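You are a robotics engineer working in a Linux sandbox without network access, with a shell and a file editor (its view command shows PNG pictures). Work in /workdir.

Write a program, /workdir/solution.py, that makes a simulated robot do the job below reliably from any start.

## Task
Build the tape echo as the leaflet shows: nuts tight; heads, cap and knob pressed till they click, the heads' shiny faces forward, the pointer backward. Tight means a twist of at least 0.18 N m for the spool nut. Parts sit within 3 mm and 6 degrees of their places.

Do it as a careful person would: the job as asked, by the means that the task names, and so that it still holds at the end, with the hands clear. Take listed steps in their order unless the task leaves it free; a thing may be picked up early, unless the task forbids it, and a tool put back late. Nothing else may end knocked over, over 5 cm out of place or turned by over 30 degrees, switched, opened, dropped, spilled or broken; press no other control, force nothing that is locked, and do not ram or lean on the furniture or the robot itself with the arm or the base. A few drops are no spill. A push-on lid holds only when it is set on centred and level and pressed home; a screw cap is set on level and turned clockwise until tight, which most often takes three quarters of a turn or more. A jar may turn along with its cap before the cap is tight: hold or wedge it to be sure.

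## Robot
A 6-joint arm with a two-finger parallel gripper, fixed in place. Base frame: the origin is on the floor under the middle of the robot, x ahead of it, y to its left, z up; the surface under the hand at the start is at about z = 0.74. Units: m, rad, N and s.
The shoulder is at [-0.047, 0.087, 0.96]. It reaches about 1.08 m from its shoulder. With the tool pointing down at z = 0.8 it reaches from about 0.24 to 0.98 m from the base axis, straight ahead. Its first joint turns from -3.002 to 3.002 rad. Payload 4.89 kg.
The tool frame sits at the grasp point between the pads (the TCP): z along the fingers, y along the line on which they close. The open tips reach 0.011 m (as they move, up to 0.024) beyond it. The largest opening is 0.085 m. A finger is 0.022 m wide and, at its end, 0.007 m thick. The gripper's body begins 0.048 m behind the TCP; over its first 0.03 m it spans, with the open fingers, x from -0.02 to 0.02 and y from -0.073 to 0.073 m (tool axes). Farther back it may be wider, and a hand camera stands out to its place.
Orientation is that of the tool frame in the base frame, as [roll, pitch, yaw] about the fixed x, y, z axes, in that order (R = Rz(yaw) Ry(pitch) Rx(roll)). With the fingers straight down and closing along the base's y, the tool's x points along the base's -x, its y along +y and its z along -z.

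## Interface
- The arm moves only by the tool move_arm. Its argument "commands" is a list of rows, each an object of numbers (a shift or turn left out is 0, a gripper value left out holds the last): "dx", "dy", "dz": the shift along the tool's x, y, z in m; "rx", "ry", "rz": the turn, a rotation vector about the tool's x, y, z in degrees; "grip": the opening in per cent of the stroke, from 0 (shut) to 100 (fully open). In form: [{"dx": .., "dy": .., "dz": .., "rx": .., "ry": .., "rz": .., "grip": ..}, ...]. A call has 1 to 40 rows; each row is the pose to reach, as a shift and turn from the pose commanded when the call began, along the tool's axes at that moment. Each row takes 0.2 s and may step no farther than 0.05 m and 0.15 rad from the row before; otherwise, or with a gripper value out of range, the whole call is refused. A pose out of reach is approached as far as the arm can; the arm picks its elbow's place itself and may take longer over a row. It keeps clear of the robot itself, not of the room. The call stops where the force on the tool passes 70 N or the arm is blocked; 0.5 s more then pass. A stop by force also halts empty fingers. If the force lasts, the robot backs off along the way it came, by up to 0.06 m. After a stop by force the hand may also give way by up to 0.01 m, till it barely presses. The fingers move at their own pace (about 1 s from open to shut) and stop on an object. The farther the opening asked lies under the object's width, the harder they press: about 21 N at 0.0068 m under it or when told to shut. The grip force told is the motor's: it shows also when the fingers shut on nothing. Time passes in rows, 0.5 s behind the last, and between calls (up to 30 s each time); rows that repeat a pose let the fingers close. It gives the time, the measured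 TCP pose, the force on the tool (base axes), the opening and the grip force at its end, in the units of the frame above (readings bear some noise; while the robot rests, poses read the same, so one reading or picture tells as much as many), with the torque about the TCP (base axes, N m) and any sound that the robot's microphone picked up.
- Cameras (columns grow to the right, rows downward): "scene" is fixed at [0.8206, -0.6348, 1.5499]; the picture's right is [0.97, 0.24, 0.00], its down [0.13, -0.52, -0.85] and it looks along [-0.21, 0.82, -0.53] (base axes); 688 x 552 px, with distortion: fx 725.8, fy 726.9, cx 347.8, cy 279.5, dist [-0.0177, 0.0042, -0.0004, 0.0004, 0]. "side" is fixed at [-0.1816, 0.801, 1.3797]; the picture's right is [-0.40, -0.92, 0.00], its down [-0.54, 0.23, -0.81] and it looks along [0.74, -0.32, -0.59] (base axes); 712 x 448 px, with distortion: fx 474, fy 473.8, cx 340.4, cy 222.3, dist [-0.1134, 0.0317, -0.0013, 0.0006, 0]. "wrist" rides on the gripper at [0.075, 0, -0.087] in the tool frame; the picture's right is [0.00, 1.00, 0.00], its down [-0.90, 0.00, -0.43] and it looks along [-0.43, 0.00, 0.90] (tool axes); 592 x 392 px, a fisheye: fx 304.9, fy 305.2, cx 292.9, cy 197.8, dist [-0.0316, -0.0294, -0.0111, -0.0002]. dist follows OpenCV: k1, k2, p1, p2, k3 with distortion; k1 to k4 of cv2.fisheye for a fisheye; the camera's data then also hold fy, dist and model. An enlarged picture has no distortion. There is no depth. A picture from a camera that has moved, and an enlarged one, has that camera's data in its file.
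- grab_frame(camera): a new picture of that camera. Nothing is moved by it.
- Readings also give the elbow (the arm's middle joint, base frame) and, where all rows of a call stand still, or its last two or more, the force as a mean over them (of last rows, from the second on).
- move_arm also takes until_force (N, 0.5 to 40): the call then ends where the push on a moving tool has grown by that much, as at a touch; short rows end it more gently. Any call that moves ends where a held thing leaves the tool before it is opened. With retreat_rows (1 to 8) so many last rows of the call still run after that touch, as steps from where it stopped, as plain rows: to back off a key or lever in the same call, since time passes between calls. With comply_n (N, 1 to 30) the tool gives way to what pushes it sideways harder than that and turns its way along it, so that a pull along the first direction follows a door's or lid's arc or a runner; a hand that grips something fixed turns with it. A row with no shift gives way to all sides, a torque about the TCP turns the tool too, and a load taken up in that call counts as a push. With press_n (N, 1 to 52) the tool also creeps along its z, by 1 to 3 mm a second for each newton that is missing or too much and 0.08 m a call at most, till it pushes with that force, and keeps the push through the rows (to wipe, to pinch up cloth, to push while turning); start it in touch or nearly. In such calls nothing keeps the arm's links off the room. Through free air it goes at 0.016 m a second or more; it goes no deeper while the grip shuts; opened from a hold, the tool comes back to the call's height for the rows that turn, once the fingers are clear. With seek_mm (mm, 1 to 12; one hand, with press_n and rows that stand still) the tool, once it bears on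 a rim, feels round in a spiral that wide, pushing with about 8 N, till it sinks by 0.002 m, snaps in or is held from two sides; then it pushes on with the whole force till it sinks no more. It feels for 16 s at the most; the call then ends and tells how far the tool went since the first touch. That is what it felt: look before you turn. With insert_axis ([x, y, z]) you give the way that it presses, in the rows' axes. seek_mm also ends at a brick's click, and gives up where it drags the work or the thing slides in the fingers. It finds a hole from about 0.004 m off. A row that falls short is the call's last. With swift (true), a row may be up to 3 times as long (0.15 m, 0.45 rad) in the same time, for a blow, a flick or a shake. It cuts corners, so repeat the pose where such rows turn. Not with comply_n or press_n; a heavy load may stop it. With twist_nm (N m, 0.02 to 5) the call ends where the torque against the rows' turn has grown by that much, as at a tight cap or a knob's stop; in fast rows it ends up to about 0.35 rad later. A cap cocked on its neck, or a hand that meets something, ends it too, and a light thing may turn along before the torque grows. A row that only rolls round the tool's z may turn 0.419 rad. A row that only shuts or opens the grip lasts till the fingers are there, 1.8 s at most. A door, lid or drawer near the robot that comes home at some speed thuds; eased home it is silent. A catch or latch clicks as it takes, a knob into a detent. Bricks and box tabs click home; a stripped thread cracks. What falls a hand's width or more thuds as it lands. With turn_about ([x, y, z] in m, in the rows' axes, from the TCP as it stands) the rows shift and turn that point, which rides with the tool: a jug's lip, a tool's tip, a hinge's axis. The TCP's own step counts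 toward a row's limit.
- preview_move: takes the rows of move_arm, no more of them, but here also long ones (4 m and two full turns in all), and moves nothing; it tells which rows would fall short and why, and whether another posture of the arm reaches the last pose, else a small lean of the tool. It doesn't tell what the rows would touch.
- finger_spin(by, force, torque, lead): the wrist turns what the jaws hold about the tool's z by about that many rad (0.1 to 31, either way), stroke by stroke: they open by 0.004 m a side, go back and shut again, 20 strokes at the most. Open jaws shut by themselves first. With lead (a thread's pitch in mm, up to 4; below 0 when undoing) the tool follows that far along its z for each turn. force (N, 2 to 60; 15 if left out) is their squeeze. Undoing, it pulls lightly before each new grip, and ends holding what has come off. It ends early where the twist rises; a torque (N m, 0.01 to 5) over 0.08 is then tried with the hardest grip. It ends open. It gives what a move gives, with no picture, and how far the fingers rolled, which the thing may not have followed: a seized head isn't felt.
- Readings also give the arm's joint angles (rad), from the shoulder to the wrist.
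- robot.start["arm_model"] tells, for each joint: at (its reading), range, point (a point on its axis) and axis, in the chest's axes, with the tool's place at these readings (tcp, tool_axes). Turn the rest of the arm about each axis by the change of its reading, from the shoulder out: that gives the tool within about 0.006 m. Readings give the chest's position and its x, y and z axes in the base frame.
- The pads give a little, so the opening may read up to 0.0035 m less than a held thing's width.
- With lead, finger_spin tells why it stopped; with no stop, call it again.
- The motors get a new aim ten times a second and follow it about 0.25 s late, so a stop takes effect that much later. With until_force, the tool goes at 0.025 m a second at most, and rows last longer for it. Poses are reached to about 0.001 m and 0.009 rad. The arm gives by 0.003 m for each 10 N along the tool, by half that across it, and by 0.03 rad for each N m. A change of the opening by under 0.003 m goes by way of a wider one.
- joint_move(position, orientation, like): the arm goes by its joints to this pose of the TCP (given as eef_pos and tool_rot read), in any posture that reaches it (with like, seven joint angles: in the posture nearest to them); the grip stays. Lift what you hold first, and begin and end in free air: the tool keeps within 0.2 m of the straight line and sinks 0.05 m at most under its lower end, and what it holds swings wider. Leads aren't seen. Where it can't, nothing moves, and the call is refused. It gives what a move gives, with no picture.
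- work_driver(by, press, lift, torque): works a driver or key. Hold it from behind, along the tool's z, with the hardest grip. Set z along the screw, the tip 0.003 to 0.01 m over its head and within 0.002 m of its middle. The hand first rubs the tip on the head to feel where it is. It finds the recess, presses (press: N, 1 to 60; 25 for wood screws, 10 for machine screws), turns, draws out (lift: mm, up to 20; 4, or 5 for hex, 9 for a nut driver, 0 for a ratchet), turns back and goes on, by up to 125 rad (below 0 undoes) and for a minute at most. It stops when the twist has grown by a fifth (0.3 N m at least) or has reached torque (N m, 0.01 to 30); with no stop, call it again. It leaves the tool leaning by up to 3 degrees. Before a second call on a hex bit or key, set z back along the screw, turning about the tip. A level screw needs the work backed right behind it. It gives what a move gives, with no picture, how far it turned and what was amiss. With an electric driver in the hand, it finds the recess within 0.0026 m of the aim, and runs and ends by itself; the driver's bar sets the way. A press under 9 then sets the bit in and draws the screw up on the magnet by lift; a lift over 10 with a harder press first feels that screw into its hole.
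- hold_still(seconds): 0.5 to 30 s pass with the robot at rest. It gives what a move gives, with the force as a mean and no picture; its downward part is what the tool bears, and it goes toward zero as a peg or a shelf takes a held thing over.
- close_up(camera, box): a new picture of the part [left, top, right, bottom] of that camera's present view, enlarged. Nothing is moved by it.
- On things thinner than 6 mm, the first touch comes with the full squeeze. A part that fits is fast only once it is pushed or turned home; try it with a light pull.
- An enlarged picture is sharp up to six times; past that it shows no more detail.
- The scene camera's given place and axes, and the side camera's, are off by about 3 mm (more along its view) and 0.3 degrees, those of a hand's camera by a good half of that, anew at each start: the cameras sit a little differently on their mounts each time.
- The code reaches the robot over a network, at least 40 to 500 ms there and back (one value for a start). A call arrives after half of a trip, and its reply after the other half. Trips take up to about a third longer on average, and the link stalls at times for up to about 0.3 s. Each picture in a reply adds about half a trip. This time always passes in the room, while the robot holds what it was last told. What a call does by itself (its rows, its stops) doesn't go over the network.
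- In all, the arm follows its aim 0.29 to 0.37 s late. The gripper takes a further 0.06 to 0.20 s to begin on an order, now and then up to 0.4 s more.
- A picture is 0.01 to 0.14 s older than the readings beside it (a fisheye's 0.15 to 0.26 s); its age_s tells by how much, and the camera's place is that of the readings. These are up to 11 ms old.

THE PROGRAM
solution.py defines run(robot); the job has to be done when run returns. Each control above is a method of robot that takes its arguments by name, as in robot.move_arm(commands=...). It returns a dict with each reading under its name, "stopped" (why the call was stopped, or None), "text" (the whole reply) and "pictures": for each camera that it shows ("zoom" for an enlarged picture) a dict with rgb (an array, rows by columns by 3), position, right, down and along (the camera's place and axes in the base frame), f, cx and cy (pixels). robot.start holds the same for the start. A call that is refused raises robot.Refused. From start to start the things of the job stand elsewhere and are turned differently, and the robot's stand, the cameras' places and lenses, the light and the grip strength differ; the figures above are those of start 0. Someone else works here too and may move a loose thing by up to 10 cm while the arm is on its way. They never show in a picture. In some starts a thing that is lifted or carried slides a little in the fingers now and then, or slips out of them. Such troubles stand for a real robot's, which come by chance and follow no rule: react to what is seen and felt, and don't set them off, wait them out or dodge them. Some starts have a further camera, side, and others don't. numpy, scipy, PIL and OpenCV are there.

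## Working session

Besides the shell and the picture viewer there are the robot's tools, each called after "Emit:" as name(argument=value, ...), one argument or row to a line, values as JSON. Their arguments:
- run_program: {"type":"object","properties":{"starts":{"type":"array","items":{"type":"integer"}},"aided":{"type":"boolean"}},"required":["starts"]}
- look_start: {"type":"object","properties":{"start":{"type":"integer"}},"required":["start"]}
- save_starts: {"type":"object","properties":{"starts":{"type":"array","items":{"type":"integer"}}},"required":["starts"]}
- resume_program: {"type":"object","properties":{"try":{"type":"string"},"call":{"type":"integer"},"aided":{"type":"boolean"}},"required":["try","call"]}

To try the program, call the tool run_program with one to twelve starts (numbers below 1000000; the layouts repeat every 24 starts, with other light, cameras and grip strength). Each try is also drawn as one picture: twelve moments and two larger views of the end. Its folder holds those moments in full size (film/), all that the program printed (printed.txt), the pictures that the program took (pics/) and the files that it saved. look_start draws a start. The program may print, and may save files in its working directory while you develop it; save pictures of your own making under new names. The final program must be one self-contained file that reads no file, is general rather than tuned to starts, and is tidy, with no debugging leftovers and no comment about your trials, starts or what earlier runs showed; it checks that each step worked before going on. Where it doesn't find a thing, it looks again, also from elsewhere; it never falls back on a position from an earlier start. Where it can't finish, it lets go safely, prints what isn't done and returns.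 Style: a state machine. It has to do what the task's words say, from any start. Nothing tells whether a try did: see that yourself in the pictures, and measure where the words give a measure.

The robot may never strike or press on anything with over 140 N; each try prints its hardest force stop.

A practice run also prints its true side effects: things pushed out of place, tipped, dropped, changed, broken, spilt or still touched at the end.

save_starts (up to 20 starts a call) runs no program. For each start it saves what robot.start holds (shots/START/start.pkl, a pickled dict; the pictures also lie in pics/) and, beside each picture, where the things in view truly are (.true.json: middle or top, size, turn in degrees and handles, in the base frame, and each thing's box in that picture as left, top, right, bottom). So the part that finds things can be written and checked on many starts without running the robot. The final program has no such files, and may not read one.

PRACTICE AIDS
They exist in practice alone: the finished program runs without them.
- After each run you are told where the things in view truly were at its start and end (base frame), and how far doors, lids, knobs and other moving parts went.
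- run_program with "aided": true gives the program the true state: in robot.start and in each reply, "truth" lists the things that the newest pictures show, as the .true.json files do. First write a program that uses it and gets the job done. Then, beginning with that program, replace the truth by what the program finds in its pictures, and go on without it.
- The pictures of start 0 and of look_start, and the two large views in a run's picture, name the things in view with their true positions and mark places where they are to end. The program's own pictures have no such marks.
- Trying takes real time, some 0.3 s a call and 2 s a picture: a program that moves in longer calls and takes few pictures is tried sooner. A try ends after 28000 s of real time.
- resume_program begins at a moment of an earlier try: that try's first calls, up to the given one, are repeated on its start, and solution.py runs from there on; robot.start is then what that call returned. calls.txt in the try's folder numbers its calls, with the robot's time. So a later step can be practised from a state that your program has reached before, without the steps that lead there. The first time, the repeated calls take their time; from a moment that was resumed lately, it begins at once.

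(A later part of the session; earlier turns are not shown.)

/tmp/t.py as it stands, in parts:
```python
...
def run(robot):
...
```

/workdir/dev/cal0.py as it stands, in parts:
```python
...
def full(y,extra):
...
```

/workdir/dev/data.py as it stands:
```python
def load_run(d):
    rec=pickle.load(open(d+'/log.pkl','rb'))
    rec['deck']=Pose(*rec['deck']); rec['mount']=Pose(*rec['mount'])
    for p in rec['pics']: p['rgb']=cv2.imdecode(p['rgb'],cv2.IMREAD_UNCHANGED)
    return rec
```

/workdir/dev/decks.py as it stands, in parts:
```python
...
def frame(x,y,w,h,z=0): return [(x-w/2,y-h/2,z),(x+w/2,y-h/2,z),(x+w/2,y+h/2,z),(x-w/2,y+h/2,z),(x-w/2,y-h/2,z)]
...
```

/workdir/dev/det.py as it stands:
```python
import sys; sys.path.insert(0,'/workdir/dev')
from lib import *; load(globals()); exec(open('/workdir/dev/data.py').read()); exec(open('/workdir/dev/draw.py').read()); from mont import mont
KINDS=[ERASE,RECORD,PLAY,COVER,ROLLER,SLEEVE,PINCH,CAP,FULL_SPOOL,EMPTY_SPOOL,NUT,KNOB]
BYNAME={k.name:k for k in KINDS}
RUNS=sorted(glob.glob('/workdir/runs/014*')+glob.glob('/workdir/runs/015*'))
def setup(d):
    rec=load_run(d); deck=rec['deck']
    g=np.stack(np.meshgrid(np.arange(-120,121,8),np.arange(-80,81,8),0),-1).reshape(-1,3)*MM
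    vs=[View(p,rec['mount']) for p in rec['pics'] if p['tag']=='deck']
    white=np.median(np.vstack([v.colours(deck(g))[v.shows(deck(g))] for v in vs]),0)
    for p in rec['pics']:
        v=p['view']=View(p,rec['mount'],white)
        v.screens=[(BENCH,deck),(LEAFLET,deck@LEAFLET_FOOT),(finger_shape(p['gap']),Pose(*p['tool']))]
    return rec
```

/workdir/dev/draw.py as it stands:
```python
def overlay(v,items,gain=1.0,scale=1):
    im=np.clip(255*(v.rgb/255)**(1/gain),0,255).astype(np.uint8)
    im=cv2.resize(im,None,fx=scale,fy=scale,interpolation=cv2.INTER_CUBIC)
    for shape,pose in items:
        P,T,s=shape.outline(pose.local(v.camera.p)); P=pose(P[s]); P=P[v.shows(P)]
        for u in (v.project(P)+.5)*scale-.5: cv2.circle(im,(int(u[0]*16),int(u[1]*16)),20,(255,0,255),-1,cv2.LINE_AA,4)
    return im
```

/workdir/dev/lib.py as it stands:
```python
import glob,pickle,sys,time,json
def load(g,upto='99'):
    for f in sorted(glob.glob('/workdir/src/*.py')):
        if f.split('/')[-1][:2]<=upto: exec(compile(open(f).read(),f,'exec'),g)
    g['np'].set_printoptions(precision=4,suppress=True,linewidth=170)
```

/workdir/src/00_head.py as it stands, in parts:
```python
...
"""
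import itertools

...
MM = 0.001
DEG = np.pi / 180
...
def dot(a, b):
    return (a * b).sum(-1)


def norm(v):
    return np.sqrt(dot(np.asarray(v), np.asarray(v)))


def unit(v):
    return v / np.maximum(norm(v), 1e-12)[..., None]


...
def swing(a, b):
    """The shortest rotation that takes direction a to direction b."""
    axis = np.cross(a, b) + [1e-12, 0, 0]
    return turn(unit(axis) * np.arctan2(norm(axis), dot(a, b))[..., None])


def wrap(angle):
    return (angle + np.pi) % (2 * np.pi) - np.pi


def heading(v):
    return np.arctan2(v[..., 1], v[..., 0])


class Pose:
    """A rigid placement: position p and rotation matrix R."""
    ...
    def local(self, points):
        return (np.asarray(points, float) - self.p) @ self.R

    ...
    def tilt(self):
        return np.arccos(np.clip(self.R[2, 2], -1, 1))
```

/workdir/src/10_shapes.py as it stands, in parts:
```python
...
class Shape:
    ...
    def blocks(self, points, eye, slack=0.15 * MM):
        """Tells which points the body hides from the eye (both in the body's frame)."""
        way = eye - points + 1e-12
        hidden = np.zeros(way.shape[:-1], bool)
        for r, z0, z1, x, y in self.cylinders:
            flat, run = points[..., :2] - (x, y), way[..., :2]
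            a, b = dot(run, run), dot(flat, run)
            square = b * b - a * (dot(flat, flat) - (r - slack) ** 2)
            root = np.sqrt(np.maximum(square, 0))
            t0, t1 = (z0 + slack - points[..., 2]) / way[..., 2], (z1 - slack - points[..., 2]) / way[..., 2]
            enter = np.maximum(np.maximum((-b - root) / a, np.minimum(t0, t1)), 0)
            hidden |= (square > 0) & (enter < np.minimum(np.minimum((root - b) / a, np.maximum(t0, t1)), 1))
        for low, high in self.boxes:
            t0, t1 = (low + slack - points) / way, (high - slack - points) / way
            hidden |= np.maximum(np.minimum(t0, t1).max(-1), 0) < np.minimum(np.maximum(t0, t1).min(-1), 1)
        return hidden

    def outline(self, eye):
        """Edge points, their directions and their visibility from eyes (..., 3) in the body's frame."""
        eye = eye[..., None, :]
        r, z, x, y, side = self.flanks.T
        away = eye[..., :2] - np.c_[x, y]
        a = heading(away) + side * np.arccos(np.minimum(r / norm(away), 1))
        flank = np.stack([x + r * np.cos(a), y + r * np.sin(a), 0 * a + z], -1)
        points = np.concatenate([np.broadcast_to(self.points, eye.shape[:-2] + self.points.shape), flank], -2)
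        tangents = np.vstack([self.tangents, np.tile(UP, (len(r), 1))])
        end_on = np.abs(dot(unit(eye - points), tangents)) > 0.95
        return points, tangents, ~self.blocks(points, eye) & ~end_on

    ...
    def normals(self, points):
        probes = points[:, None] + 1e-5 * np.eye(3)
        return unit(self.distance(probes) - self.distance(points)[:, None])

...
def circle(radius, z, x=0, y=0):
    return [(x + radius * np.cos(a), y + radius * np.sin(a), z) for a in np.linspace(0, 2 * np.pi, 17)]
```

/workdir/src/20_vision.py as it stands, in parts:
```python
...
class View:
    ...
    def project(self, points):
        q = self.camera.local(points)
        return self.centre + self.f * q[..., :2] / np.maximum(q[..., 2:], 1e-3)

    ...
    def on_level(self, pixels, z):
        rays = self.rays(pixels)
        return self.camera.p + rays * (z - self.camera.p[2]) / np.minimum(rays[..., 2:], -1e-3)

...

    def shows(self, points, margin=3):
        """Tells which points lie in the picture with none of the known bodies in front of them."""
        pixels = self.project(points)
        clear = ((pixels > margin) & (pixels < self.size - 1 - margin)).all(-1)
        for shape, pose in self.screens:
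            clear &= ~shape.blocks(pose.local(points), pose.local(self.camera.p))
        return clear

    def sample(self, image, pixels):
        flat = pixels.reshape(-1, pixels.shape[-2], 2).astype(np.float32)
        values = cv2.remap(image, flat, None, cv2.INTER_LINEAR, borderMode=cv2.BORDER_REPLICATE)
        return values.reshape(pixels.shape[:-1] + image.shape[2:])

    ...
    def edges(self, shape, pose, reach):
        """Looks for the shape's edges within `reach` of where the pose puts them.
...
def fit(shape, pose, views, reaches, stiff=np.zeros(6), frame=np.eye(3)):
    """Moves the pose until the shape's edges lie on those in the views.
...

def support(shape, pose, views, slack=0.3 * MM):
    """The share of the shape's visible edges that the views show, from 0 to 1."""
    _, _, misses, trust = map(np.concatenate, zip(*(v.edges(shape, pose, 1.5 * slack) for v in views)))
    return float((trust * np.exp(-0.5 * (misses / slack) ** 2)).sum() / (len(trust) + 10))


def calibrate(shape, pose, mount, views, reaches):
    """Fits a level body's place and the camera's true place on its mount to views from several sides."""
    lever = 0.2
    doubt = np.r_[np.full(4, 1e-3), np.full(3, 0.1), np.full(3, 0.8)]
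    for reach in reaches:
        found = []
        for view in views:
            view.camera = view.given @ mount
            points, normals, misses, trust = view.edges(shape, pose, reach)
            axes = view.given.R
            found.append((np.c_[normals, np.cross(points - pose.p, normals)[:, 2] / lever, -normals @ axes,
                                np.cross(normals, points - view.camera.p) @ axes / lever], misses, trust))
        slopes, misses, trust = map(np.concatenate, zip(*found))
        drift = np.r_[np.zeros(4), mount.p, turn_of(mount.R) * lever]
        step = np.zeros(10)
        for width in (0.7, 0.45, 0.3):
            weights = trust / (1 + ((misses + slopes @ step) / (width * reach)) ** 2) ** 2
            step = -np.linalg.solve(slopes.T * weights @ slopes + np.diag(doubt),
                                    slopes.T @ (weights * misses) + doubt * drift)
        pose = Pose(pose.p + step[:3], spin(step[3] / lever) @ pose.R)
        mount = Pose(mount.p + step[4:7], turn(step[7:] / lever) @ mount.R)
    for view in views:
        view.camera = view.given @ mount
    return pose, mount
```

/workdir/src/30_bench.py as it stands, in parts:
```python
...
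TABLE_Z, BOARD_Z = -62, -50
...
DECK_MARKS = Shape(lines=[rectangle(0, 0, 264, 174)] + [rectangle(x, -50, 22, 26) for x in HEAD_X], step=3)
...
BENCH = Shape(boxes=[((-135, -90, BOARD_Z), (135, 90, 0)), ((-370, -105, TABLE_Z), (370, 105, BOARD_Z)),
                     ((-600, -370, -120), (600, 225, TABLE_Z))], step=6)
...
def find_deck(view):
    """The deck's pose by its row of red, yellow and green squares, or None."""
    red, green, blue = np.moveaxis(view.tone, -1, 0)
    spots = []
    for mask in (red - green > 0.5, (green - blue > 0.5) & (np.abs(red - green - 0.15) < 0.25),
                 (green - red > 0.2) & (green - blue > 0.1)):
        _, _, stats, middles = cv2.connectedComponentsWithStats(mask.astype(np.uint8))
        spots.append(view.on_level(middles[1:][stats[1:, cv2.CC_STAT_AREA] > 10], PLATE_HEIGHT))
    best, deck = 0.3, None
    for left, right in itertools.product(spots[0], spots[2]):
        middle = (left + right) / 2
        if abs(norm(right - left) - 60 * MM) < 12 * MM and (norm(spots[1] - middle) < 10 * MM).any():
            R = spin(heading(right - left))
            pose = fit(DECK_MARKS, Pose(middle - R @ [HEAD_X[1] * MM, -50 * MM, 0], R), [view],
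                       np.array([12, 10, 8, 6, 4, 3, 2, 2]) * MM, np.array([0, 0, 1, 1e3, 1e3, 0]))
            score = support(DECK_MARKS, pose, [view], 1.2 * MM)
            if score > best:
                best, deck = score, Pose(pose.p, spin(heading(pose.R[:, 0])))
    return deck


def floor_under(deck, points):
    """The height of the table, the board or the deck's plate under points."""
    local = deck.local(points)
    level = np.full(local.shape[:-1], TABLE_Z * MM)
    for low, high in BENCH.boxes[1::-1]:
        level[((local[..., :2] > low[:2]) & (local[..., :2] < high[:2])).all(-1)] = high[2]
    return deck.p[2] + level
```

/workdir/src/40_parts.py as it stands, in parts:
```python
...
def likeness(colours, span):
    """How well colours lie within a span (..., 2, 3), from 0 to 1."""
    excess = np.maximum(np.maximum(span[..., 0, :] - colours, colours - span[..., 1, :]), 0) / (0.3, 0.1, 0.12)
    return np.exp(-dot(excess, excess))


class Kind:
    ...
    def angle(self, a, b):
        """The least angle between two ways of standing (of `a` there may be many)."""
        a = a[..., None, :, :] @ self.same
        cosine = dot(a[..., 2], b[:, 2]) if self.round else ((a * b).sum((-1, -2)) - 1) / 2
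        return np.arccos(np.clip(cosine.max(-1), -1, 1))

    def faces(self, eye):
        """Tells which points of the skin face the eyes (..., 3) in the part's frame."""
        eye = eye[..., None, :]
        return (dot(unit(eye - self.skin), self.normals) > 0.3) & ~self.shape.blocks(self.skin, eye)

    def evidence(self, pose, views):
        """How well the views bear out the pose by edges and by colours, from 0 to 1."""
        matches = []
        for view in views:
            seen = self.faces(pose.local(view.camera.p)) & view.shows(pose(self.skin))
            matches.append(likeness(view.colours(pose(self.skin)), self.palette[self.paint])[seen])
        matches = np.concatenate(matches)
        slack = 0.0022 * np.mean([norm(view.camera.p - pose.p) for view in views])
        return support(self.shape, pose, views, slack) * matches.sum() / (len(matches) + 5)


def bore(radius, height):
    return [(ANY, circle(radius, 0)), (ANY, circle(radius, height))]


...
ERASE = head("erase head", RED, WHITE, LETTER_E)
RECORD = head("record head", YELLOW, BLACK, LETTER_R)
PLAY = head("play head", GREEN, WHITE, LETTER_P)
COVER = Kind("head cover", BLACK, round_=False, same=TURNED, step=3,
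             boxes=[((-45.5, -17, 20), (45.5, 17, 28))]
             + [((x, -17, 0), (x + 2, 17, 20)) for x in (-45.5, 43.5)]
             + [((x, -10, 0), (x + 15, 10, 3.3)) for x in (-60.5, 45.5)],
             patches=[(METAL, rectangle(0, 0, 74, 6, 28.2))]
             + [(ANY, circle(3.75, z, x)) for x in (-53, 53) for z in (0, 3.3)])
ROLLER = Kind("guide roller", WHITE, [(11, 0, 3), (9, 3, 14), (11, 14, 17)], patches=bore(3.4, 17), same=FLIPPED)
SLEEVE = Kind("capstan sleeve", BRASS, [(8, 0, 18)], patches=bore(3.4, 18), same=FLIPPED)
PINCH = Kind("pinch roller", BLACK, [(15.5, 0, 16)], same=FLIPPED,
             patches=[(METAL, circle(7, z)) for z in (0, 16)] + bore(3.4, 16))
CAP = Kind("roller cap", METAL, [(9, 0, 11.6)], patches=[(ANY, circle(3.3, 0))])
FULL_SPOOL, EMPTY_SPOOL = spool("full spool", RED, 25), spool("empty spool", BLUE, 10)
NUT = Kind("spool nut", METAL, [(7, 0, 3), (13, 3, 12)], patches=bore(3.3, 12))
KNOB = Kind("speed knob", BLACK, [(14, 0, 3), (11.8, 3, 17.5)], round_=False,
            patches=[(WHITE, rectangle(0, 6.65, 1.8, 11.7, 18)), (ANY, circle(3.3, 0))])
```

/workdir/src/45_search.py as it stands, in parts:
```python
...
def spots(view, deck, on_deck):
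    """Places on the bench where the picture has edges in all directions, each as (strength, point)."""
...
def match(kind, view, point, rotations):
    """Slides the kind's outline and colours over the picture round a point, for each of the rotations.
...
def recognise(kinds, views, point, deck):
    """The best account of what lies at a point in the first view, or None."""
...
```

```bash
kill -- -$(cat /tmp/bash_jobs.1000/cf9c1aff97b7/pid); cd /workdir; cat > /tmp/p.py <<'EOF'
exec(open('/workdir/dev/det.py').read())
import cProfile,pstats
rec=setup(RUNS[0]); deck=rec['deck']; T=rec['truth0']
vs=[p['view'] for p in rec['pics'] if p['tag']=='survey']
S=sorted([(s,p,v) for v in vs for s,p in spots(v,deck,False)],key=lambda a:-a[0])
C=np.array([t['centre'] for t in T])
print([(round(float(s),3),int(norm((C-p)[:,:2]).min()*1000)) for s,p,v in S][:90])
def go():
    for s,p,v in S[:60:6]:
        t0=time.time(); F=sorted(recognise(KINDS,[v]+[w for w in vs if w is not v],p,deck),key=lambda a:-a.score)
        print(T[norm((C-p)[:,:2]).argmin()]['name'],round(time.time()-t0,2),len(F),[(f.kind.name[:7],round(float(f.score),2)) for f in F[:5]])
cProfile.run('go()','/tmp/prof'); pstats.Stats('/tmp/prof').sort_stats('cumtime').print_stats(22)
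EOF
OMP_NUM_THREADS=1 OPENBLAS_NUM_THREADS=1 python3 /tmp/p.py | cut -c1-1400
```

```text
[(0.342, 3), (0.339, 4), (0.336, 6), (0.328, 5), (0.325, 6), (0.318, 8), (0.317, 4), (0.314, 7), (0.312, 1), (0.31, 11), (0.308, 7), (0.304, 1), (0.3, 1), (0.297, 3), (0.287, 4), (0.285, 2), (0.281, 4), (0.28, 62), (0.279, 0), (0.278, 38), (0.275, 8), (0.274, 1), (0.273, 7), (0.271, 34), (0.268, 49), (0.267, 6), (0.267, 38), (0.265, 45), (0.263, 35), (0.262, 2), (0.258, 31), (0.256, 37), (0.254, 7), (0.253, 38), (0.252, 2), (0.249, 69), (0.247, 3), (0.246, 6), (0.246, 47), (0.245, 37), (0.243, 76), (0.24, 7), (0.238, 9), (0.233, 7), (0.232, 6), (0.232, 37), (0.231, 3), (0.229, 4), (0.225, 6), (0.223, 48), (0.22, 96), (0.215, 38), (0.199, 35), (0.197, 33), (0.193, 9), (0.188, 49), (0.187, 52), (0.187, 3), (0.167, 32), (0.164, 28), (0.142, 24), (0.123, 4), (0.111, 1), (0.108, 1), (0.095, 3), (0.092, 158), (0.092, 37), (0.088, 22), (0.087, 38), (0.055, 40), (0.055, 270), (0.039, 38), (0.038, 88), (0.032, 46), (0.032, 63), (0.028, 90), (0.026, 67), (0.025, 62), (0.024, 82), (0.023, 88), (0.023, 129), (0.023, 63), (0.022, 118), (0.022, 59), (0.021, 68), (0.021, 73), (0.021, 77), (0.021, 150), (0.021, 174), (0.02, 120)]
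record head 2.18 14 [('record ', 0.59), ('record ', 0.56), ('record ', 0.53), ('record ', 0.5), ('record ', 0.5)]
play head 2.7 23 [('play he', 0.69), ('play he', 0.49), ('play he', 0.47), ('roller ', 0.4), ('spool n', 0.38)]
roller cap 5.82 32 [('roller ', 0.55), ('roller ', 0.51), ('roller ', 0.42), ('roller ', 0.37), ('guide r', 0.29)]
pinch roller 2.2 19 [('pinch r', 0.68), ('roller ', 0.26), ('speed k', 0.26), ('roller ', 0.25), ('speed k', 0.24)]
guide roller 5.61 40 [('roller ', 0.32), ('spool n', 0.27), ('guide r', 0.24), ('roller ', 0.19), ('guide r', 0.19)]
head cover 3.11 19 [('speed k', 0.35), ('speed k', 0.34), ('speed k', 0.33), ('speed k', 0.33), ('pinch r', 0.33)]
guide roller 1.2 7 [('guide r', 0.79), ('spool n', 0.52), ('roller ', 0.44), ('roller ', 0.4), ('head co', 0.19)]
spool nut 1.75 13 [('spool n', 0.74), ('guide r', 0.33), ('roller ', 0.32), ('roller ', 0.31), ('spool n', 0.24)]
guide roller 2.24 15 [('guide r', 0.8), ('spool n', 0.57), ('roller ', 0.39), ('roller ', 0.38), ('head co', 0.14)]
speed knob 3.51 14 [('speed k', 0.49), ('speed k', 0.46), ('speed k', 0.45), ('speed k', 0.38), ('speed k', 0.33)]
Mon Dec 21 17:35:41 2026    /tmp/prof

         2906753 function calls (2906697 primitive calls) in 30.323 seconds

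   Ordered by: cumulative time
   List reduced from 261 to 22 due to restriction <22>

   ncalls  tottime  percall  cumtime  percall filename:lineno(function)
        1    0.000    0.000   30.322   30.322 {built-in method builtins.exec}
        1    0.000    0.000   30.322   30.322 <string>:1(<module>)
        1    0.001    0.001   30.322   30.322 /tmp/p.py:8(go)
       10    0.002    0.000   30.321    3.032 /workdir/src/45_search.py:115(recognise)
       79    0.022    0.000   30.298    0.384 /workdir/src/45_search.py:95(guesses)
     4808    3.113    0.001   15.685    0.003 /workdir/src/20_vision.py:56(edges)
      392    0.507    0.001   15.540    0.040 /workdir/src/20_vision.py:91(fit)
      196    0.005    0.000   14.209    0.072 /workdir/src/45_search.py:90(refine)
     5579    0.038    0.000   13.908    0.002 /workdir/src/20_vision.py:99(<genexpr>)
    29675    5.354    0.000   12.167    0.000 /workdir/src/10_shapes.py:45(blocks)
       79    0.188    0.002    9.677    0.122 /workdir/src/45_search.py:43(match)
   249855    8.084    0.000    8.084    0.000 {method 'reduce' of 'numpy.ufunc' objects}
     8036    0.356    0.000    7.525    0.001 /workdir/src/20_vision.py:38(shows)
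     4887    0.630    0.000    5.058    0.001 /workdir/src/10_shapes.py:62(outline)
      680    0.169    0.000    3.656    0.005 /workdir/src/40_parts.py:81(faces)
      196    0.043    0.000    3.611    0.018 /workdir/src/40_parts.py:86(evidence)
    75127    0.821    0.000    3.248    0.000 /workdir/src/00_head.py:22(dot)
    72695    0.093    0.000    2.948    0.000 {method 'max' of 'numpy.ndarray' objects}
    71671    0.081    0.000    2.726    0.000 {method 'min' of 'numpy.ndarray' objects}
    75950    0.095    0.000    2.457    0.000 {method 'sum' of 'numpy.ndarray' objects}
```

```bash
cd /workdir && python3 - <<'EOF'
s=open('src/00_head.py').read()
s=s.replace("    return (a * b).sum(-1)\n",'    return np.einsum("...i,...i->...", a, b)\n')
s=s.replace("    return np.sqrt(dot(np.asarray(v), np.asarray(v)))","    return np.sqrt(dot(v, v))")
open('src/00_head.py','w').write(s)
s=open('src/10_shapes.py').read()
a=s.index("        way = eye - points + 1e-12"); b=s.index("    def outline(self")
s=s[:a]+'''        way = eye - points + 1e-12
        (px, py, pz), (wx, wy, wz) = (np.moveaxis(v, -1, 0).copy() for v in (points, way))
        hidden = np.zeros(wx.shape, bool)

        def between(low, high, start, run):
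            t0, t1 = (low + slack - start) / run, (high - slack - start) / run
            return np.minimum(t0, t1), np.maximum(t0, t1)

        def crossed(*spans):
            enters, leaves = zip(*spans)
            return functools.reduce(np.maximum, enters, 0) < functools.reduce(np.minimum, leaves, 1)

        for r, z0, z1, x, y in self.cylinders:
            a, b = wx * wx + wy * wy, (px - x) * wx + (py - y) * wy
            root = np.sqrt(np.maximum(b * b - a * ((px - x) ** 2 + (py - y) ** 2 - (r - slack) ** 2), 0))
            hidden |= crossed(((-b - root) / a, (root - b) / a), between(z0, z1, pz, wz))
        for low, high in self.boxes:
            hidden |= crossed(*map(between, low, high, (px, py, pz), (wx, wy, wz)))
        return hidden

'''+s[b:]
open('src/10_shapes.py','w').write(s)
s=open('src/00_head.py').read()
s=s.replace("import itertools","import functools\nimport itertools")
open('src/00_head.py','w').write(s)
EOF
cat > /tmp/p.py <<'EOF'
exec(open('/workdir/dev/det.py').read())
for d in RUNS[int(sys.argv[1])::4]:
  rec=setup(d); deck=rec['deck']; T=rec['truth0']
  vs=[p['view'] for p in rec['pics'] if p['tag']=='survey']
  S=sorted([(s,p,v) for v in vs for s,p in spots(v,deck,False)],key=lambda a:-a[0])
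  C=np.array([t['centre'] for t in T]); done=set()
  for s,p,v in S:
    D=norm((C-p)[:,:2]); j=D.argmin()
    if D[j]>max(T[j]['size'])/2+0.005 or j in done: continue
    done.add(j); t0=time.time()
    ticks = np.arange(-12, 13) * MM
    colours = v.colours(p + np.stack(np.meshgrid(ticks, ticks, 0), -1)[:, :, 0])
    kinds = [kind for kind in KINDS if (likeness(colours, kind.palette[0]) > 0.7).mean() > 0.08]
    sc=sorted([(round(float(match(k,v,p,k.rests)[0].max()),2),k.name[-6:]) for k in kinds])[::-1]
    k=BYNAME[T[j]['name']]
    print(T[j]['name'][-6:],T[j]['tilt'],round(float(s),2),round(time.time()-t0,1),'OK ' if sc[0][1]==k.name[-6:] else 'XX ',sc[:3],round(float(match(k,v,p,k.leanings)[0].max()),2))
EOF
export OMP_NUM_THREADS=1 OPENBLAS_NUM_THREADS=1; (python3 /tmp/p.py 0 > /tmp/o0 2>&1 & python3 /tmp/p.py 1 > /tmp/o1 2>&1; wait); cat /tmp/o0 /tmp/o1 | tr -d "()'[],"
```

```text
d head 0 0.34 0.1 OK  0.75 d head 0.57 sleeve 0.57
e head 27 0.34 0.5 OK  0.55 e head 0.38 d knob 0.34 roller 0.6
y head 0 0.32 0.5 OK  0.59 y head 0.52 ol nut 0.47  cover 0.57
sleeve 0 0.31 0.6 OK  0.75 sleeve 0.46 d head 0.42 ol nut 0.79
d knob 0 0.31 0.3 OK  0.67 d knob 0.41 roller 0.25  cover 0.68
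roller 0 0.3 0.4 XX  0.54 er cap 0.47 roller 0.43 ol nut 0.5
er cap 0 0.3 0.4 OK  0.71 er cap 0.37 roller 0.34 ol nut 0.81
roller 0 0.29 0.4 OK  0.84 roller 0.73 ol nut 0.56 er cap 0.88
roller 0 0.29 0.4 XX  0.55 er cap 0.43 roller 0.37 ol nut 0.57
 cover 7 0.27 0.4 XX  0.64 d knob 0.63 roller 0.58  cover 0.55
roller 0 0.26 0.4 OK  0.77 roller 0.6 ol nut 0.57 er cap 0.86
ol nut 0 0.24 0.4 OK  0.81 ol nut 0.7 roller 0.51 er cap 0.88
ol nut 0 0.24 0.4 OK  0.55 ol nut 0.51 roller 0.48 er cap 0.61
 spool 19 0.2 0.4 OK  0.47  spool 0.34 roller 0.34 e head 0.62
 spool 0 0.12 0.0 OK  0.66  spool 0.81
d head 0 0.36 0.4 OK  0.65 d head 0.4 d knob 0.32 roller 0.58
e head 0 0.35 0.5 OK  0.64 e head 0.56 ol nut 0.38  cover 0.68
 cover 0 0.32 0.4 XX  0.55 er cap 0.48  cover 0.46 ol nut 0.42
 spool 19 0.31 0.5 OK  0.8  spool 0.5 e head 0.48 d knob 0.82
sleeve 0 0.31 0.5 OK  0.75 sleeve 0.45 d knob 0.45 d head 0.83
roller 0 0.3 0.3 OK  0.77 roller 0.6 ol nut 0.57 er cap 0.84
y head 0 0.3 0.4 OK  0.59 y head 0.56 ol nut 0.43 er cap 0.57
ol nut 0 0.3 0.4 OK  0.51 ol nut 0.43 er cap 0.32 roller 0.56
d knob 0 0.29 0.3 OK  0.69 d knob 0.44 roller 0.27 ol nut 0.66
roller 0 0.29 0.3 OK  0.71 roller 0.52 er cap 0.45 d knob 0.72
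roller 0 0.27 0.3 OK  0.83 roller 0.58 ol nut 0.56 er cap 0.86
ol nut 0 0.26 0.1 OK  0.83 ol nut 0.58 roller 0.54 er cap 0.9
roller 0 0.26 0.3 OK  0.79 roller 0.57 er cap 0.56 ol nut 0.88
er cap 87 0.23 0.3 OK  0.58 er cap 0.49 ol nut 0.41 roller 0.57
 spool 0 0.11 0.0 OK  0.71  spool 0.73
d head 0 0.35 0.4 XX  0.74 sleeve 0.62 d head 0.45  cover 0.6
e head 0 0.33 0.5 OK  0.64 e head 0.42 ol nut 0.39  cover 0.64
roller 0 0.32 0.4 OK  0.73 roller 0.58 er cap 0.49 d knob 0.76
d knob 0 0.32 0.4 OK  0.53 d knob 0.47 er cap 0.45 ol nut 0.56
y head 0 0.32 0.4 OK  0.61 y head 0.55 ol nut 0.39  cover 0.59
er cap 0 0.31 0.4 OK  0.68 er cap 0.5 roller 0.46 ol nut 0.76
sleeve 0 0.29 0.4 OK  0.89 sleeve 0.56 d knob 0.48 d head 0.86
roller 0 0.28 0.4 XX  0.38 er cap 0.32 ol nut 0.31 roller 0.34
 cover 0 0.27 0.2 XX  0.64 d knob 0.61 roller 0.56  cover 0.61
ol nut 30 0.25 0.3 XX  0.56 roller 0.52 d knob 0.47 ol nut 0.36
roller 0 0.25 0.3 OK  0.85 roller 0.66 ol nut 0.54 er cap 0.87
roller 0 0.24 0.3 OK  0.82 roller 0.63 ol nut 0.52 er cap 0.88
ol nut 0 0.24 0.3 OK  0.9 ol nut 0.77 roller 0.5 er cap 0.91
 spool 0 0.12 0.1 OK  0.89  spool 0.44 e head 0.9
 spool 0 0.12 0.0 OK  0.8  spool 0.79
e head 0 0.34 0.6 OK  0.63 e head 0.53  cover 0.48 ol nut 0.65
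d head 0 0.34 0.3 OK  0.61 d head 0.58 sleeve 0.38 ol nut 0.5
y head 0 0.34 0.2 OK  0.63 y head 0.23 er cap 0.19 roller 0.7
 cover 7 0.32 0.3 XX  0.62 d knob 0.59 roller 0.59  cover 0.57
roller 0 0.32 0.4 XX  0.64 ol nut 0.61 roller 0.54 er cap 0.79
sleeve 0 0.32 0.5 XX  0.4 er cap 0.39 sleeve 0.34 ol nut 0.55
roller 0 0.31 0.4 OK  0.77 roller 0.55 er cap 0.49 d knob 0.8
roller 0 0.3 0.4 OK  0.72 roller 0.59 ol nut 0.56 er cap 0.82
d knob 32 0.29 0.4 OK  0.63 d knob 0.52 roller 0.46 ol nut 0.69
ol nut 0 0.28 0.4 OK  0.91 ol nut 0.69 roller 0.54 er cap 0.92
er cap 0 0.26 0.4 OK  0.64 er cap 0.56 ol nut 0.48 roller 0.69
ol nut 0 0.26 0.4 OK  0.92 ol nut 0.69 roller 0.54 er cap 0.93
roller 0 0.25 0.4 OK  0.89 roller 0.68 ol nut 0.55 er cap 0.85
 spool 0 0.12 0.1 OK  0.72  spool 0.44 e head 0.84
 spool 0 0.11 0.0 OK  0.48  spool 0.67
e head 0 0.38 0.5 OK  0.76 e head 0.46  cover 0.34 roller 0.7
y head 0 0.34 0.5 OK  0.53 y head 0.27 er cap 0.24 roller 0.53
 cover 0 0.32 0.3 XX  0.57 roller 0.56 d knob 0.46  cover 0.33
roller 90 0.31 0.3 XX  0.67 er cap 0.63 ol nut 0.57 roller 0.48
d knob 0 0.3 0.3 XX  0.61 roller 0.51 er cap 0.49 ol nut 0.45
roller 0 0.3 0.3 OK  0.73 roller 0.63 er cap 0.59 ol nut 0.77
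roller 0 0.3 0.4 XX  0.65 ol nut 0.63 roller 0.53 er cap 0.8
ol nut 0 0.3 0.3 OK  0.85 ol nut 0.69 roller 0.51 er cap 0.89
er cap 0 0.29 0.3 OK  0.75 er cap 0.37 roller 0.35 ol nut 0.83
d head 90 0.28 0.4 XX  0.62 ol nut 0.57 d head 0.46 d knob 0.47
sleeve 0 0.28 0.3 OK  0.8 sleeve 0.46  cover 0.37 ol nut 0.83
roller 0 0.28 0.3 XX  0.43 er cap 0.4 ol nut 0.35 roller 0.44
ol nut 0 0.25 0.3 OK  0.92 ol nut 0.7 roller 0.51 er cap 0.93
 spool 0 0.13 0.1 OK  0.61  spool 0.44 e head 0.8
 spool 0 0.11 0.0 OK  0.76  spool 0.86
e head 0 0.35 0.4 OK  0.63 e head 0.46 ol nut 0.38 er cap 0.57
d knob 0 0.33 0.3 XX  0.53 ol nut 0.52 d knob 0.48 roller 0.57
 spool 19 0.33 0.4 XX  0.59 ol nut 0.42 d knob 0.41 er cap 0.4
roller 41 0.32 0.3 OK  0.66 roller 0.65 d knob 0.6  cover 0.69
y head 0 0.32 0.4 OK  0.57 y head 0.45 ol nut 0.42 d knob 0.6
 cover 0 0.31 0.4 XX  0.52 roller 0.51 ol nut 0.51 d knob 0.41
d head 0 0.31 0.4 OK  0.67 d head 0.47 ol nut 0.44  cover 0.57
sleeve 0 0.31 0.5 OK  0.79 sleeve 0.66 ol nut 0.58 d knob 0.85
er cap 0 0.3 0.3 OK  0.68 er cap 0.44 roller 0.43 ol nut 0.76
roller 0 0.27 0.3 OK  0.83 roller 0.79 ol nut 0.59 er cap 0.87
ol nut 0 0.27 0.3 OK  0.9 ol nut 0.69 roller 0.5 er cap 0.91
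roller 0 0.26 0.3 OK  0.85 roller 0.82 ol nut 0.58 er cap 0.89
roller 0 0.24 0.3 OK  0.85 roller 0.62 ol nut 0.52 er cap 0.87
ol nut 0 0.24 0.1 OK  0.71 ol nut 0.58 roller 0.49 er cap 0.77
 spool 0 0.15 0.3 OK  0.68  spool 0.46 ol nut 0.46 er cap 0.76
```

```bash
cd /workdir && python3 - <<'EOF'
s=open('src/20_vision.py').read()
a=s.index("def support("); b=s.index("def calibrate(")
s=s[:a]+'''def support(shape, pose, views, slack):
    """The share of the shape's visible edges that the views show, and these edges' length in a view."""
    _, _, misses, trust = map(np.concatenate, zip(*(v.edges(shape, pose, 1.5 * slack) for v in views)))
    share = (trust * np.exp(-0.5 * (misses / slack) ** 2)).sum() / (len(trust) + 5)
    return float(share), len(trust) * shape.step / len(views)


'''+s[b:]
open('src/20_vision.py','w').write(s)
s=open('src/30_bench.py').read()
s=s.replace("score = support(DECK_MARKS, pose, [view], 1.2 * MM)","score, _ = support(DECK_MARKS, pose, [view], 1.2 * MM)")
open('src/30_bench.py','w').write(s)
s=open('src/40_parts.py').read()
a=s.index("    def evidence("); b=s.index("def bore(")
s=s[:a].rstrip()+'\n\n\n'+s[b:]
open('src/40_parts.py','w').write(s)
EOF
cat > src/45_search.py <<'EOF'


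# ---------------------------------------------------------------- finding parts in pictures

REACHES = np.array([2.2, 1.5, 1.0, 0.7]) * MM
LEVEL, FREE = np.array([0, 0, 20, 200, 200, 0]), np.full(6, 0.3)
CHANCE, BELIEVED = 0.22, 0.33


class Part:
    """A part in some pose, weighed against views.

    `score` is the share of its edges and colours that they bear out; `weight`, which also grows with
    the length of these edges, decides between rival accounts of the same spot.
    """

    def __init__(self, kind, pose, views=()):
        self.kind, self.pose, self.score, self.weight = kind, pose, 0.0, 0.0
        if views:
            skin, matches = pose(kind.skin), []
            for view in views:
                seen = kind.faces(pose.local(view.camera.p)) & view.shows(skin)
                matches.extend(likeness(view.colours(skin), kind.palette[kind.paint])[seen])
            distance = np.mean([norm(view.camera.p - pose.p) for view in views])
            share, length = support(kind.shape, pose, views, 0.2 * MM + 0.0015 * distance)
            self.score = share * np.sum(matches) / (len(matches) + 5)
            self.weight = (self.score - CHANCE) * length

    def middle(self):
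        return self.pose(self.kind.shape.middle)

    def covers(self, points, margin):
        return self.kind.shape.distance(self.pose.local(points)).min() < margin

    def overlaps(self, other):
        apart = norm(self.middle() - other.middle())
        return apart < self.kind.shape.radius + other.kind.shape.radius and (
            apart < 12 * MM or any(a.covers(b.pose(b.kind.hull), -2.5 * MM) for a, b in ((self, other), (other, self))))


def spots(view, deck, on_deck):
    """Places on the bench where the picture has edges in all directions, each as (strength, point)."""
    scale = view.scale(view.on_level(view.size / 2, deck.p[2] + BOARD_Z * MM))
    shrink = min(1.0, 1 / (MM * scale))
    tone = cv2.resize(view.tone, None, fx=shrink, fy=shrink, interpolation=cv2.INTER_AREA)
    dy, dx = np.gradient(cv2.GaussianBlur(tone, (0, 0), 0.7), axis=(0, 1))
    energy = dot(dx, dx) + dot(dy, dy) + 0.06 ** 2
    xx, xy, yy = (cv2.GaussianBlur(dot(a, b) / energy, (0, 0), 9) for a, b in ((dx, dx), (dx, dy), (dy, dy)))
    strength = (xx + yy) / 2 - np.hypot((xx - yy) / 2, xy)
    rows, columns = np.nonzero((strength == ndimage.maximum_filter(strength, 11)) & (strength > 0.045))
    pixels = (np.c_[columns, rows] + 0.5) / shrink
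    points = view.on_level(pixels, deck.p[2] + (BOARD_Z + 4) * MM)
    high = view.on_level(pixels, deck.p[2] + 10 * MM)
    over_deck = floor_under(deck, high) > deck.p[2] - MM
    points[over_deck] = high[over_deck]
    x, y, _ = deck.local(points).T / MM
    good = (np.abs(x) < 600) & (y > -380) & (y < 222) & view.shows(points, 8) & (on_deck | ~over_deck)
    return list(zip((strength[rows, columns] * (1 - view.rim(points) ** 2 / 2))[good], points[good]))


def match(kind, view, point, rotations):
    """Slides the kind's outline and colours over the picture round a point, for each of the rotations.

    Gives for each rotation its best weight and where the part's middle then seems to be.
    """
    cell, body, shift = kind.shape.radius / 14, 15, 13
    way = unit(point - view.camera.p)
    axes = (swing(view.camera.R[:, 2], way) @ view.camera.R)[:, :2]
    size = 2 * (body + shift) + 1
    ticks = (np.arange(2 * size) + 0.5 - size) * cell / 2
    grid = point + np.stack(np.meshgrid(ticks, ticks), -1) @ axes.T
    tone, colours = (cv2.resize(image.astype(np.float32), (size, size), interpolation=cv2.INTER_AREA)
                     for image in (view.sample(view.tone, view.project(grid)), view.colours(grid)))
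    dy, dx = np.gradient(cv2.GaussianBlur(tone, (0, 0), 0.6), axis=(0, 1))
    slopes = np.array([norm(dy * np.cos(a) - dx * np.sin(a)) for a in np.arange(8) * np.pi / 8])
    slopes = np.maximum(slopes - np.roll(slopes, 4, 0), 0)
    maps = np.concatenate([slopes / (slopes + 0.05), likeness(colours, kind.palette[:, None, None])])
    maps = np.where(view.shows(grid[::2, ::2]), maps, 0.35).astype(np.float32)
    windows = sliding_window_view(maps, (2 * shift + 1,) * 2, (1, 2)).reshape(-1, (2 * shift + 1) ** 2)

    eyes = kind.shape.middle + (view.camera.p - point) @ rotations
    flat = rotations.swapaxes(1, 2) @ axes

    def slide(points, layers, seen):
        columns, rows = np.moveaxis(np.rint((points - kind.shape.middle) @ flat / cell).astype(int) + body, -1, 0)
        cells = (layers * (2 * body + 1) + rows) * (2 * body + 1) + columns
        template = sparse.csr_matrix((np.ones(seen.sum(), np.float32), (np.nonzero(seen)[0], cells[seen])),
                                     (len(rotations), len(windows)))
        return template @ windows / (seen.sum(1)[:, None] + 1)

    points, tangents, seen = kind.shape.outline(eyes)
    scores = slide(points, np.rint(heading(tangents @ flat) * 8 / np.pi).astype(int) % 8, seen)
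    scores *= slide(kind.skin[::3], 8 + kind.paint[::3], kind.faces(eyes, 3))
    rows, columns = np.divmod(scores.argmax(1), 2 * shift + 1)
    return ((scores.max(1) - 0.3) * seen.sum(1) * kind.shape.step,
            point + (np.c_[columns, rows] - shift) * cell @ axes.T)


def standing(kind, R, eye, through, deck):
    """The poses in which a part, turned by R and seen with its middle in one direction, rests on something."""
    hull = (kind.hull - kind.shape.middle) @ R.T
    for level in deck.p[2] + np.array([0, BOARD_Z, TABLE_Z]) * MM:
        middle = eye + (through - eye) * (level - hull[:, 2].min() - eye[2]) / (through - eye)[2]
        borne = floor_under(deck, middle + 0.3 * hull).max() > level - MM
        if borne and BENCH.distance(deck.local(middle + hull)).min() > -5 * MM:
            yield Pose(middle - R @ kind.shape.middle, R)


def accounts(kinds, views, point, deck, leaning):
    """Fitted parts that may lie at a point in the first view, standing squarely or leaning."""
    matches = []
    for kind in kinds:
        rotations = kind.leanings if leaning else kind.rests
        weights, middles = match(kind, views[0], point, rotations)
        for _ in range(3 if kind.round else 6):
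            best = weights.argmax()
            matches.append((weights[best], kind, rotations[best], middles[best]))
            weights[kind.angle(rotations, rotations[best]) < 25 * DEG] = 0
    matches.sort(key=lambda entry: -entry[0])
    found = []
    for weight, kind, R, middle in matches[:8]:
        if weight > max(0.005, 0.55 * matches[0][0]):
            for pose in standing(kind, R, views[0].camera.p, middle, deck):
                near = sorted(views, key=lambda view: view.rim(pose(kind.shape.middle)))
                near = [view for view in near if view.shows(pose(kind.shape.middle), 12)][:3]
                if near:
                    reaches = np.r_[kind.shape.radius * np.array([0.2, 0.14]), REACHES]
                    found.append(Part(kind, fit(kind.shape, pose, near, reaches, FREE if leaning else LEVEL), near))
                    found[-1].weight *= 0.9 if leaning else 1
    return found


def recognise(kinds, views, point, deck):
    """Accounts of what lies at a point in the first view, the best first."""
    ticks = np.arange(-12, 13) * MM
    colours = views[0].colours(point + np.stack(np.meshgrid(ticks, ticks, 0), -1)[:, :, 0])
    kinds = [kind for kind in kinds if (likeness(colours, kind.palette[0]) > 0.7).mean() > 0.08]
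    found = accounts(kinds, views, point, deck, False)
    around = floor_under(deck, point + np.array(circle(50, 0)) * MM)
    if max((part.score for part in found), default=0) < 0.65 and around.max() > around.min():
        found += accounts(kinds, views, point, deck, True)
    return sorted(found, key=lambda part: -part.weight)


def find_parts(wanted, views, deck, known=(), on_deck=False):
    """The parts of the wanted kinds (a list with repeats) in the views, other than the known ones."""
    seeds = sorted(((strength, point, view) for view in views for strength, point in spots(view, deck, on_deck)),
                   key=lambda seed: -seed[0])
    found, chosen, tried = [], [], []
    for _, point, view in seeds:
        sure = [part for part in chosen if part.score > 0.5]
        if len(sure) == len(wanted):
            break
        ray = point + np.linspace(-0.03, 0.03, 13)[:, None] * unit(point - view.camera.p)
        if any(part.covers(ray, 2 * MM) for part in [*sure, *known]) or any(norm(point - p) < 8 * MM for p in tried):
            continue
        tried.append(point)
        found += recognise(dict.fromkeys(wanted), [view] + [v for v in views if v is not view], point, deck)[:2]
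        chosen, left = [], list(wanted)
        for part in sorted(found, key=lambda part: -part.weight):
            if part.score > BELIEVED and part.kind in left and not any(map(part.overlaps, [*chosen, *known])):
                chosen.append(part)
                left.remove(part.kind)
    return chosen
EOF
python3 - <<'EOF'
s=open('/workdir/src/40_parts.py').read()
a=s.index("    def faces("); b=s.index("def bore(")
s=s[:a]+'''    def faces(self, eye, stride=1):
        """Tells which points of the skin face the eyes (..., 3) in the part's frame."""
        eye, skin = eye[..., None, :], self.skin[::stride]
        return (dot(unit(eye - skin), self.normals[::stride]) > 0.3) & ~self.shape.blocks(skin, eye)


'''+s[b:]
s+='''KIT = [ERASE, RECORD, PLAY, COVER, ROLLER, ROLLER, ROLLER, SLEEVE, PINCH, CAP, FULL_SPOOL, EMPTY_SPOOL, NUT, NUT, KNOB]
'''
open('/workdir/src/40_parts.py','w').write(s)
s=open('/workdir/src/20_vision.py').read()
s=s.replace('''    def shows(self''','''    def rim(self, points):
        """How far out in the picture points lie: 0 in its middle, 1 at its border."""
        return np.abs(2 * self.project(points) / self.size - 1).max(-1)

    def shows(self''')
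open('/workdir/src/20_vision.py','w').write(s)
EOF
cat >> dev/det.py <<'EOF'
def err(f,t):
    tl=f.pose.tilt()/DEG
    if len(f.kind.same)>1 and f.kind.round: tl=min(tl,180-tl); tt=min(t['tilt'],180-t['tilt'])
    else: tt=t['tilt']
    y=0
    if not f.kind.round and not (f.kind is KNOB and t['tilt']>60):
        y=wrap(heading(f.pose.R[:,0])-t['yaw']*DEG)
        if f.kind is COVER: y=wrap(2*y)/2
        if abs(f.pose.R[2,0])>0.9: y=0
    return norm(f.middle()-t['centre'])*1000,abs(tl-tt),abs(y/DEG)
EOF
cat > /tmp/a.py <<'EOF'
exec(open('/workdir/dev/det.py').read())
for d in RUNS[int(sys.argv[1])::2]:
    rec=setup(d); deck=rec['deck']; T=rec['truth0']
    vs=[p['view'] for p in rec['pics'] if p['tag']=='survey']
    t0=time.time(); F=find_parts(KIT,vs,deck)
    C=np.array([t['centre'] for t in T])
    print(d[-8:],len(F),round(time.time()-t0,1),'scores',' '.join('%.2f'%s for s in sorted(f.score for f in F)))
    for f in F:
        t=T[norm(C-f.middle()).argmin()]; e=err(f,t)
        if t['name']!=f.kind.name or e[0]>2.5 or e[1]>4 or e[2]>4: print('    ',f.kind.name,'%.2f'%f.score,'truth',t['name'],t['tilt'],np.round(e,1))
    for t in T:
        if not any(norm(f.middle()-t['centre'])<0.01 for f in F): print('     MISSED',t['name'],t['tilt'])
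    sys.stdout.flush()
EOF
export OMP_NUM_THREADS=1 OPENBLAS_NUM_THREADS=1; (timeout 400 python3 /tmp/a.py 0 > /tmp/o0 2>&1 & timeout 400 python3 /tmp/a.py 1 > /tmp/o1 2>&1; wait); cat /tmp/o0 /tmp/o1
```

```text
4_start0 15 17.3 scores 0.60 0.61 0.61 0.61 0.63 0.67 0.68 0.73 0.76 0.76 0.77 0.78 0.78 0.79 0.84
     full spool 0.76 truth full spool 19 [2.3 4.9 0. ]
     roller cap 0.61 truth roller cap 0 [ 1.9 10.7  0. ]
4_start2 15 21.7 scores 0.60 0.61 0.68 0.70 0.71 0.71 0.79 0.81 0.81 0.82 0.84 0.84 0.86 0.90 0.90
     speed knob 0.60 truth speed knob 96 [0.8 6.  0. ]
     roller cap 0.61 truth roller cap 0 [2.6 0.  0. ]
5_start1 14 19.9 scores 0.52 0.62 0.63 0.66 0.66 0.66 0.68 0.69 0.74 0.78 0.79 0.82 0.83 0.89
     head cover 0.52 truth head cover 0 [3. 0. 0.]
     speed knob 0.68 truth speed knob 0 [1.4 5.3 8.9]
     erase head 0.62 truth erase head 0 [ 3.3 12.8  0.3]
     spool nut 0.69 truth spool nut 0 [1.2 8.3 0. ]
     spool nut 0.66 truth spool nut 0 [ 3.5 18.   0. ]
     MISSED roller cap 87
_start15 15 31.3 scores 0.41 0.47 0.50 0.51 0.51 0.53 0.57 0.62 0.64 0.65 0.69 0.70 0.70 0.73 0.83
     head cover 0.51 truth head cover 7 [4.  7.  1.4]
     speed knob 0.50 truth speed knob 0 [2.1 0.  7.8]
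     record head 0.53 truth record head 0 [1.1 5.3 0.5]
     spool nut 0.64 truth spool nut 0 [ 1.5 23.9  0. ]
     spool nut 0.47 truth full spool 0 [52.8 90.   0. ]
     roller cap 0.41 truth roller cap 0 [ 1.4 10.2  0. ]
     MISSED spool nut 0
_start23 14 21.5 scores 0.50 0.51 0.54 0.54 0.54 0.61 0.64 0.67 0.70 0.71 0.78 0.78 0.80 0.81
     head cover 0.51 truth head cover 0 [6.4 0.  0.3]
     spool nut 0.50 truth spool nut 30 [ 2.9 17.8  0. ]
     roller cap 0.54 truth roller cap 0 [ 3.1 21.8  0. ]
     MISSED capstan sleeve 0
5_start6 14 25.3 scores 0.49 0.57 0.58 0.62 0.63 0.63 0.68 0.69 0.73 0.75 0.77 0.79 0.81 0.83
     head cover 0.49 truth head cover 8 [8.5 8.  1.7]
     speed knob 0.62 truth speed knob 0 [ 1.6  0.  11.9]
     guide roller 0.58 truth guide roller 0 [2.7 0.  0. ]
     MISSED roller cap 0
_start14 14 30.8 scores 0.51 0.56 0.58 0.60 0.60 0.62 0.64 0.64 0.67 0.68 0.76 0.77 0.83 0.85
     head cover 0.58 truth head cover 7 [2.6 3.7 1.6]
     erase head 0.62 truth erase head 0 [ 2.6 10.8  1.1]
     speed knob 0.51 truth speed knob 32 [2.6 8.  1.9]
     spool nut 0.64 truth spool nut 0 [ 2.7 16.6  0. ]
     capstan sleeve 0.56 truth capstan sleeve 0 [1.6 9.7 0. ]
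     MISSED roller cap 0
_start20 14 22.8 scores 0.40 0.49 0.52 0.54 0.54 0.55 0.61 0.63 0.64 0.66 0.68 0.72 0.74 0.77
     full spool 0.63 truth full spool 0 [2.7 0.  0. ]
     empty spool 0.52 truth empty spool 0 [ 1.9 11.1  0. ]
     guide roller 0.54 truth guide roller 90 [2.8 0.  0. ]
     pinch roller 0.49 truth pinch roller 0 [2.9 0.  0. ]
     MISSED roller cap 0
_start12 15 30.6 scores 0.39 0.49 0.53 0.58 0.61 0.64 0.67 0.67 0.67 0.67 0.68 0.69 0.75 0.78 0.79
     head cover 0.67 truth head cover 0 [3.8 0.  0.4]
     full spool 0.79 truth full spool 0 [3.1 0.  0. ]
     empty spool 0.78 truth empty spool 0 [3.3 0.  0. ]
     erase head 0.67 truth erase head 0 [4.  0.  0.8]
     guide roller 0.75 truth guide roller 0 [3.4 0.  0. ]
     record head 0.61 truth record head 90 [3.1 0.  0. ]
     pinch roller 0.69 truth pinch roller 0 [3.2 0.  0. ]
     speed knob 0.58 truth speed knob 0 [4.4 0.  0.9]
     guide roller 0.64 truth guide roller 0 [3. 0. 0.]
     play head 0.49 truth play head 0 [3.6 0.  1. ]
     spool nut 0.67 truth spool nut 0 [3.8 0.  0. ]
     spool nut 0.67 truth spool nut 0 [3.7 0.  0. ]
     capstan sleeve 0.68 truth capstan sleeve 0 [1.7 5.9 0. ]
     guide roller 0.39 truth guide roller 90 [ 2.5 77.2  0. ]
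     roller cap 0.53 truth roller cap 0 [2.9 8.9 0. ]
_start17 14 29.7 scores 0.50 0.57 0.60 0.66 0.68 0.68 0.75 0.76 0.76 0.81 0.81 0.81 0.83 0.89
     head cover 0.50 truth head cover 7 [3.2 5.5 1.1]
     roller cap 0.57 truth roller cap 0 [2.8 0.  0. ]
     MISSED capstan sleeve 0
5_start5 15 20.4 scores 0.53 0.55 0.56 0.66 0.66 0.67 0.70 0.70 0.71 0.73 0.75 0.77 0.78 0.78 0.85
     pinch roller 0.75 truth pinch roller 41 [2.5 0.1 0. ]
     erase head 0.70 truth erase head 0 [3.  1.5 0.5]
     play head 0.66 truth play head 0 [3.6 9.7 3.2]
     spool nut 0.71 truth spool nut 0 [2.7 0.  0. ]
     record head 0.53 truth record head 0 [  2. 180. 178.]
     roller cap 0.55 truth roller cap 0 [3.6 0.  0. ]
5_start9 14 17.1 scores 0.60 0.68 0.69 0.70 0.71 0.76 0.78 0.79 0.83 0.83 0.84 0.85 0.86 0.89
     MISSED roller cap 0
```

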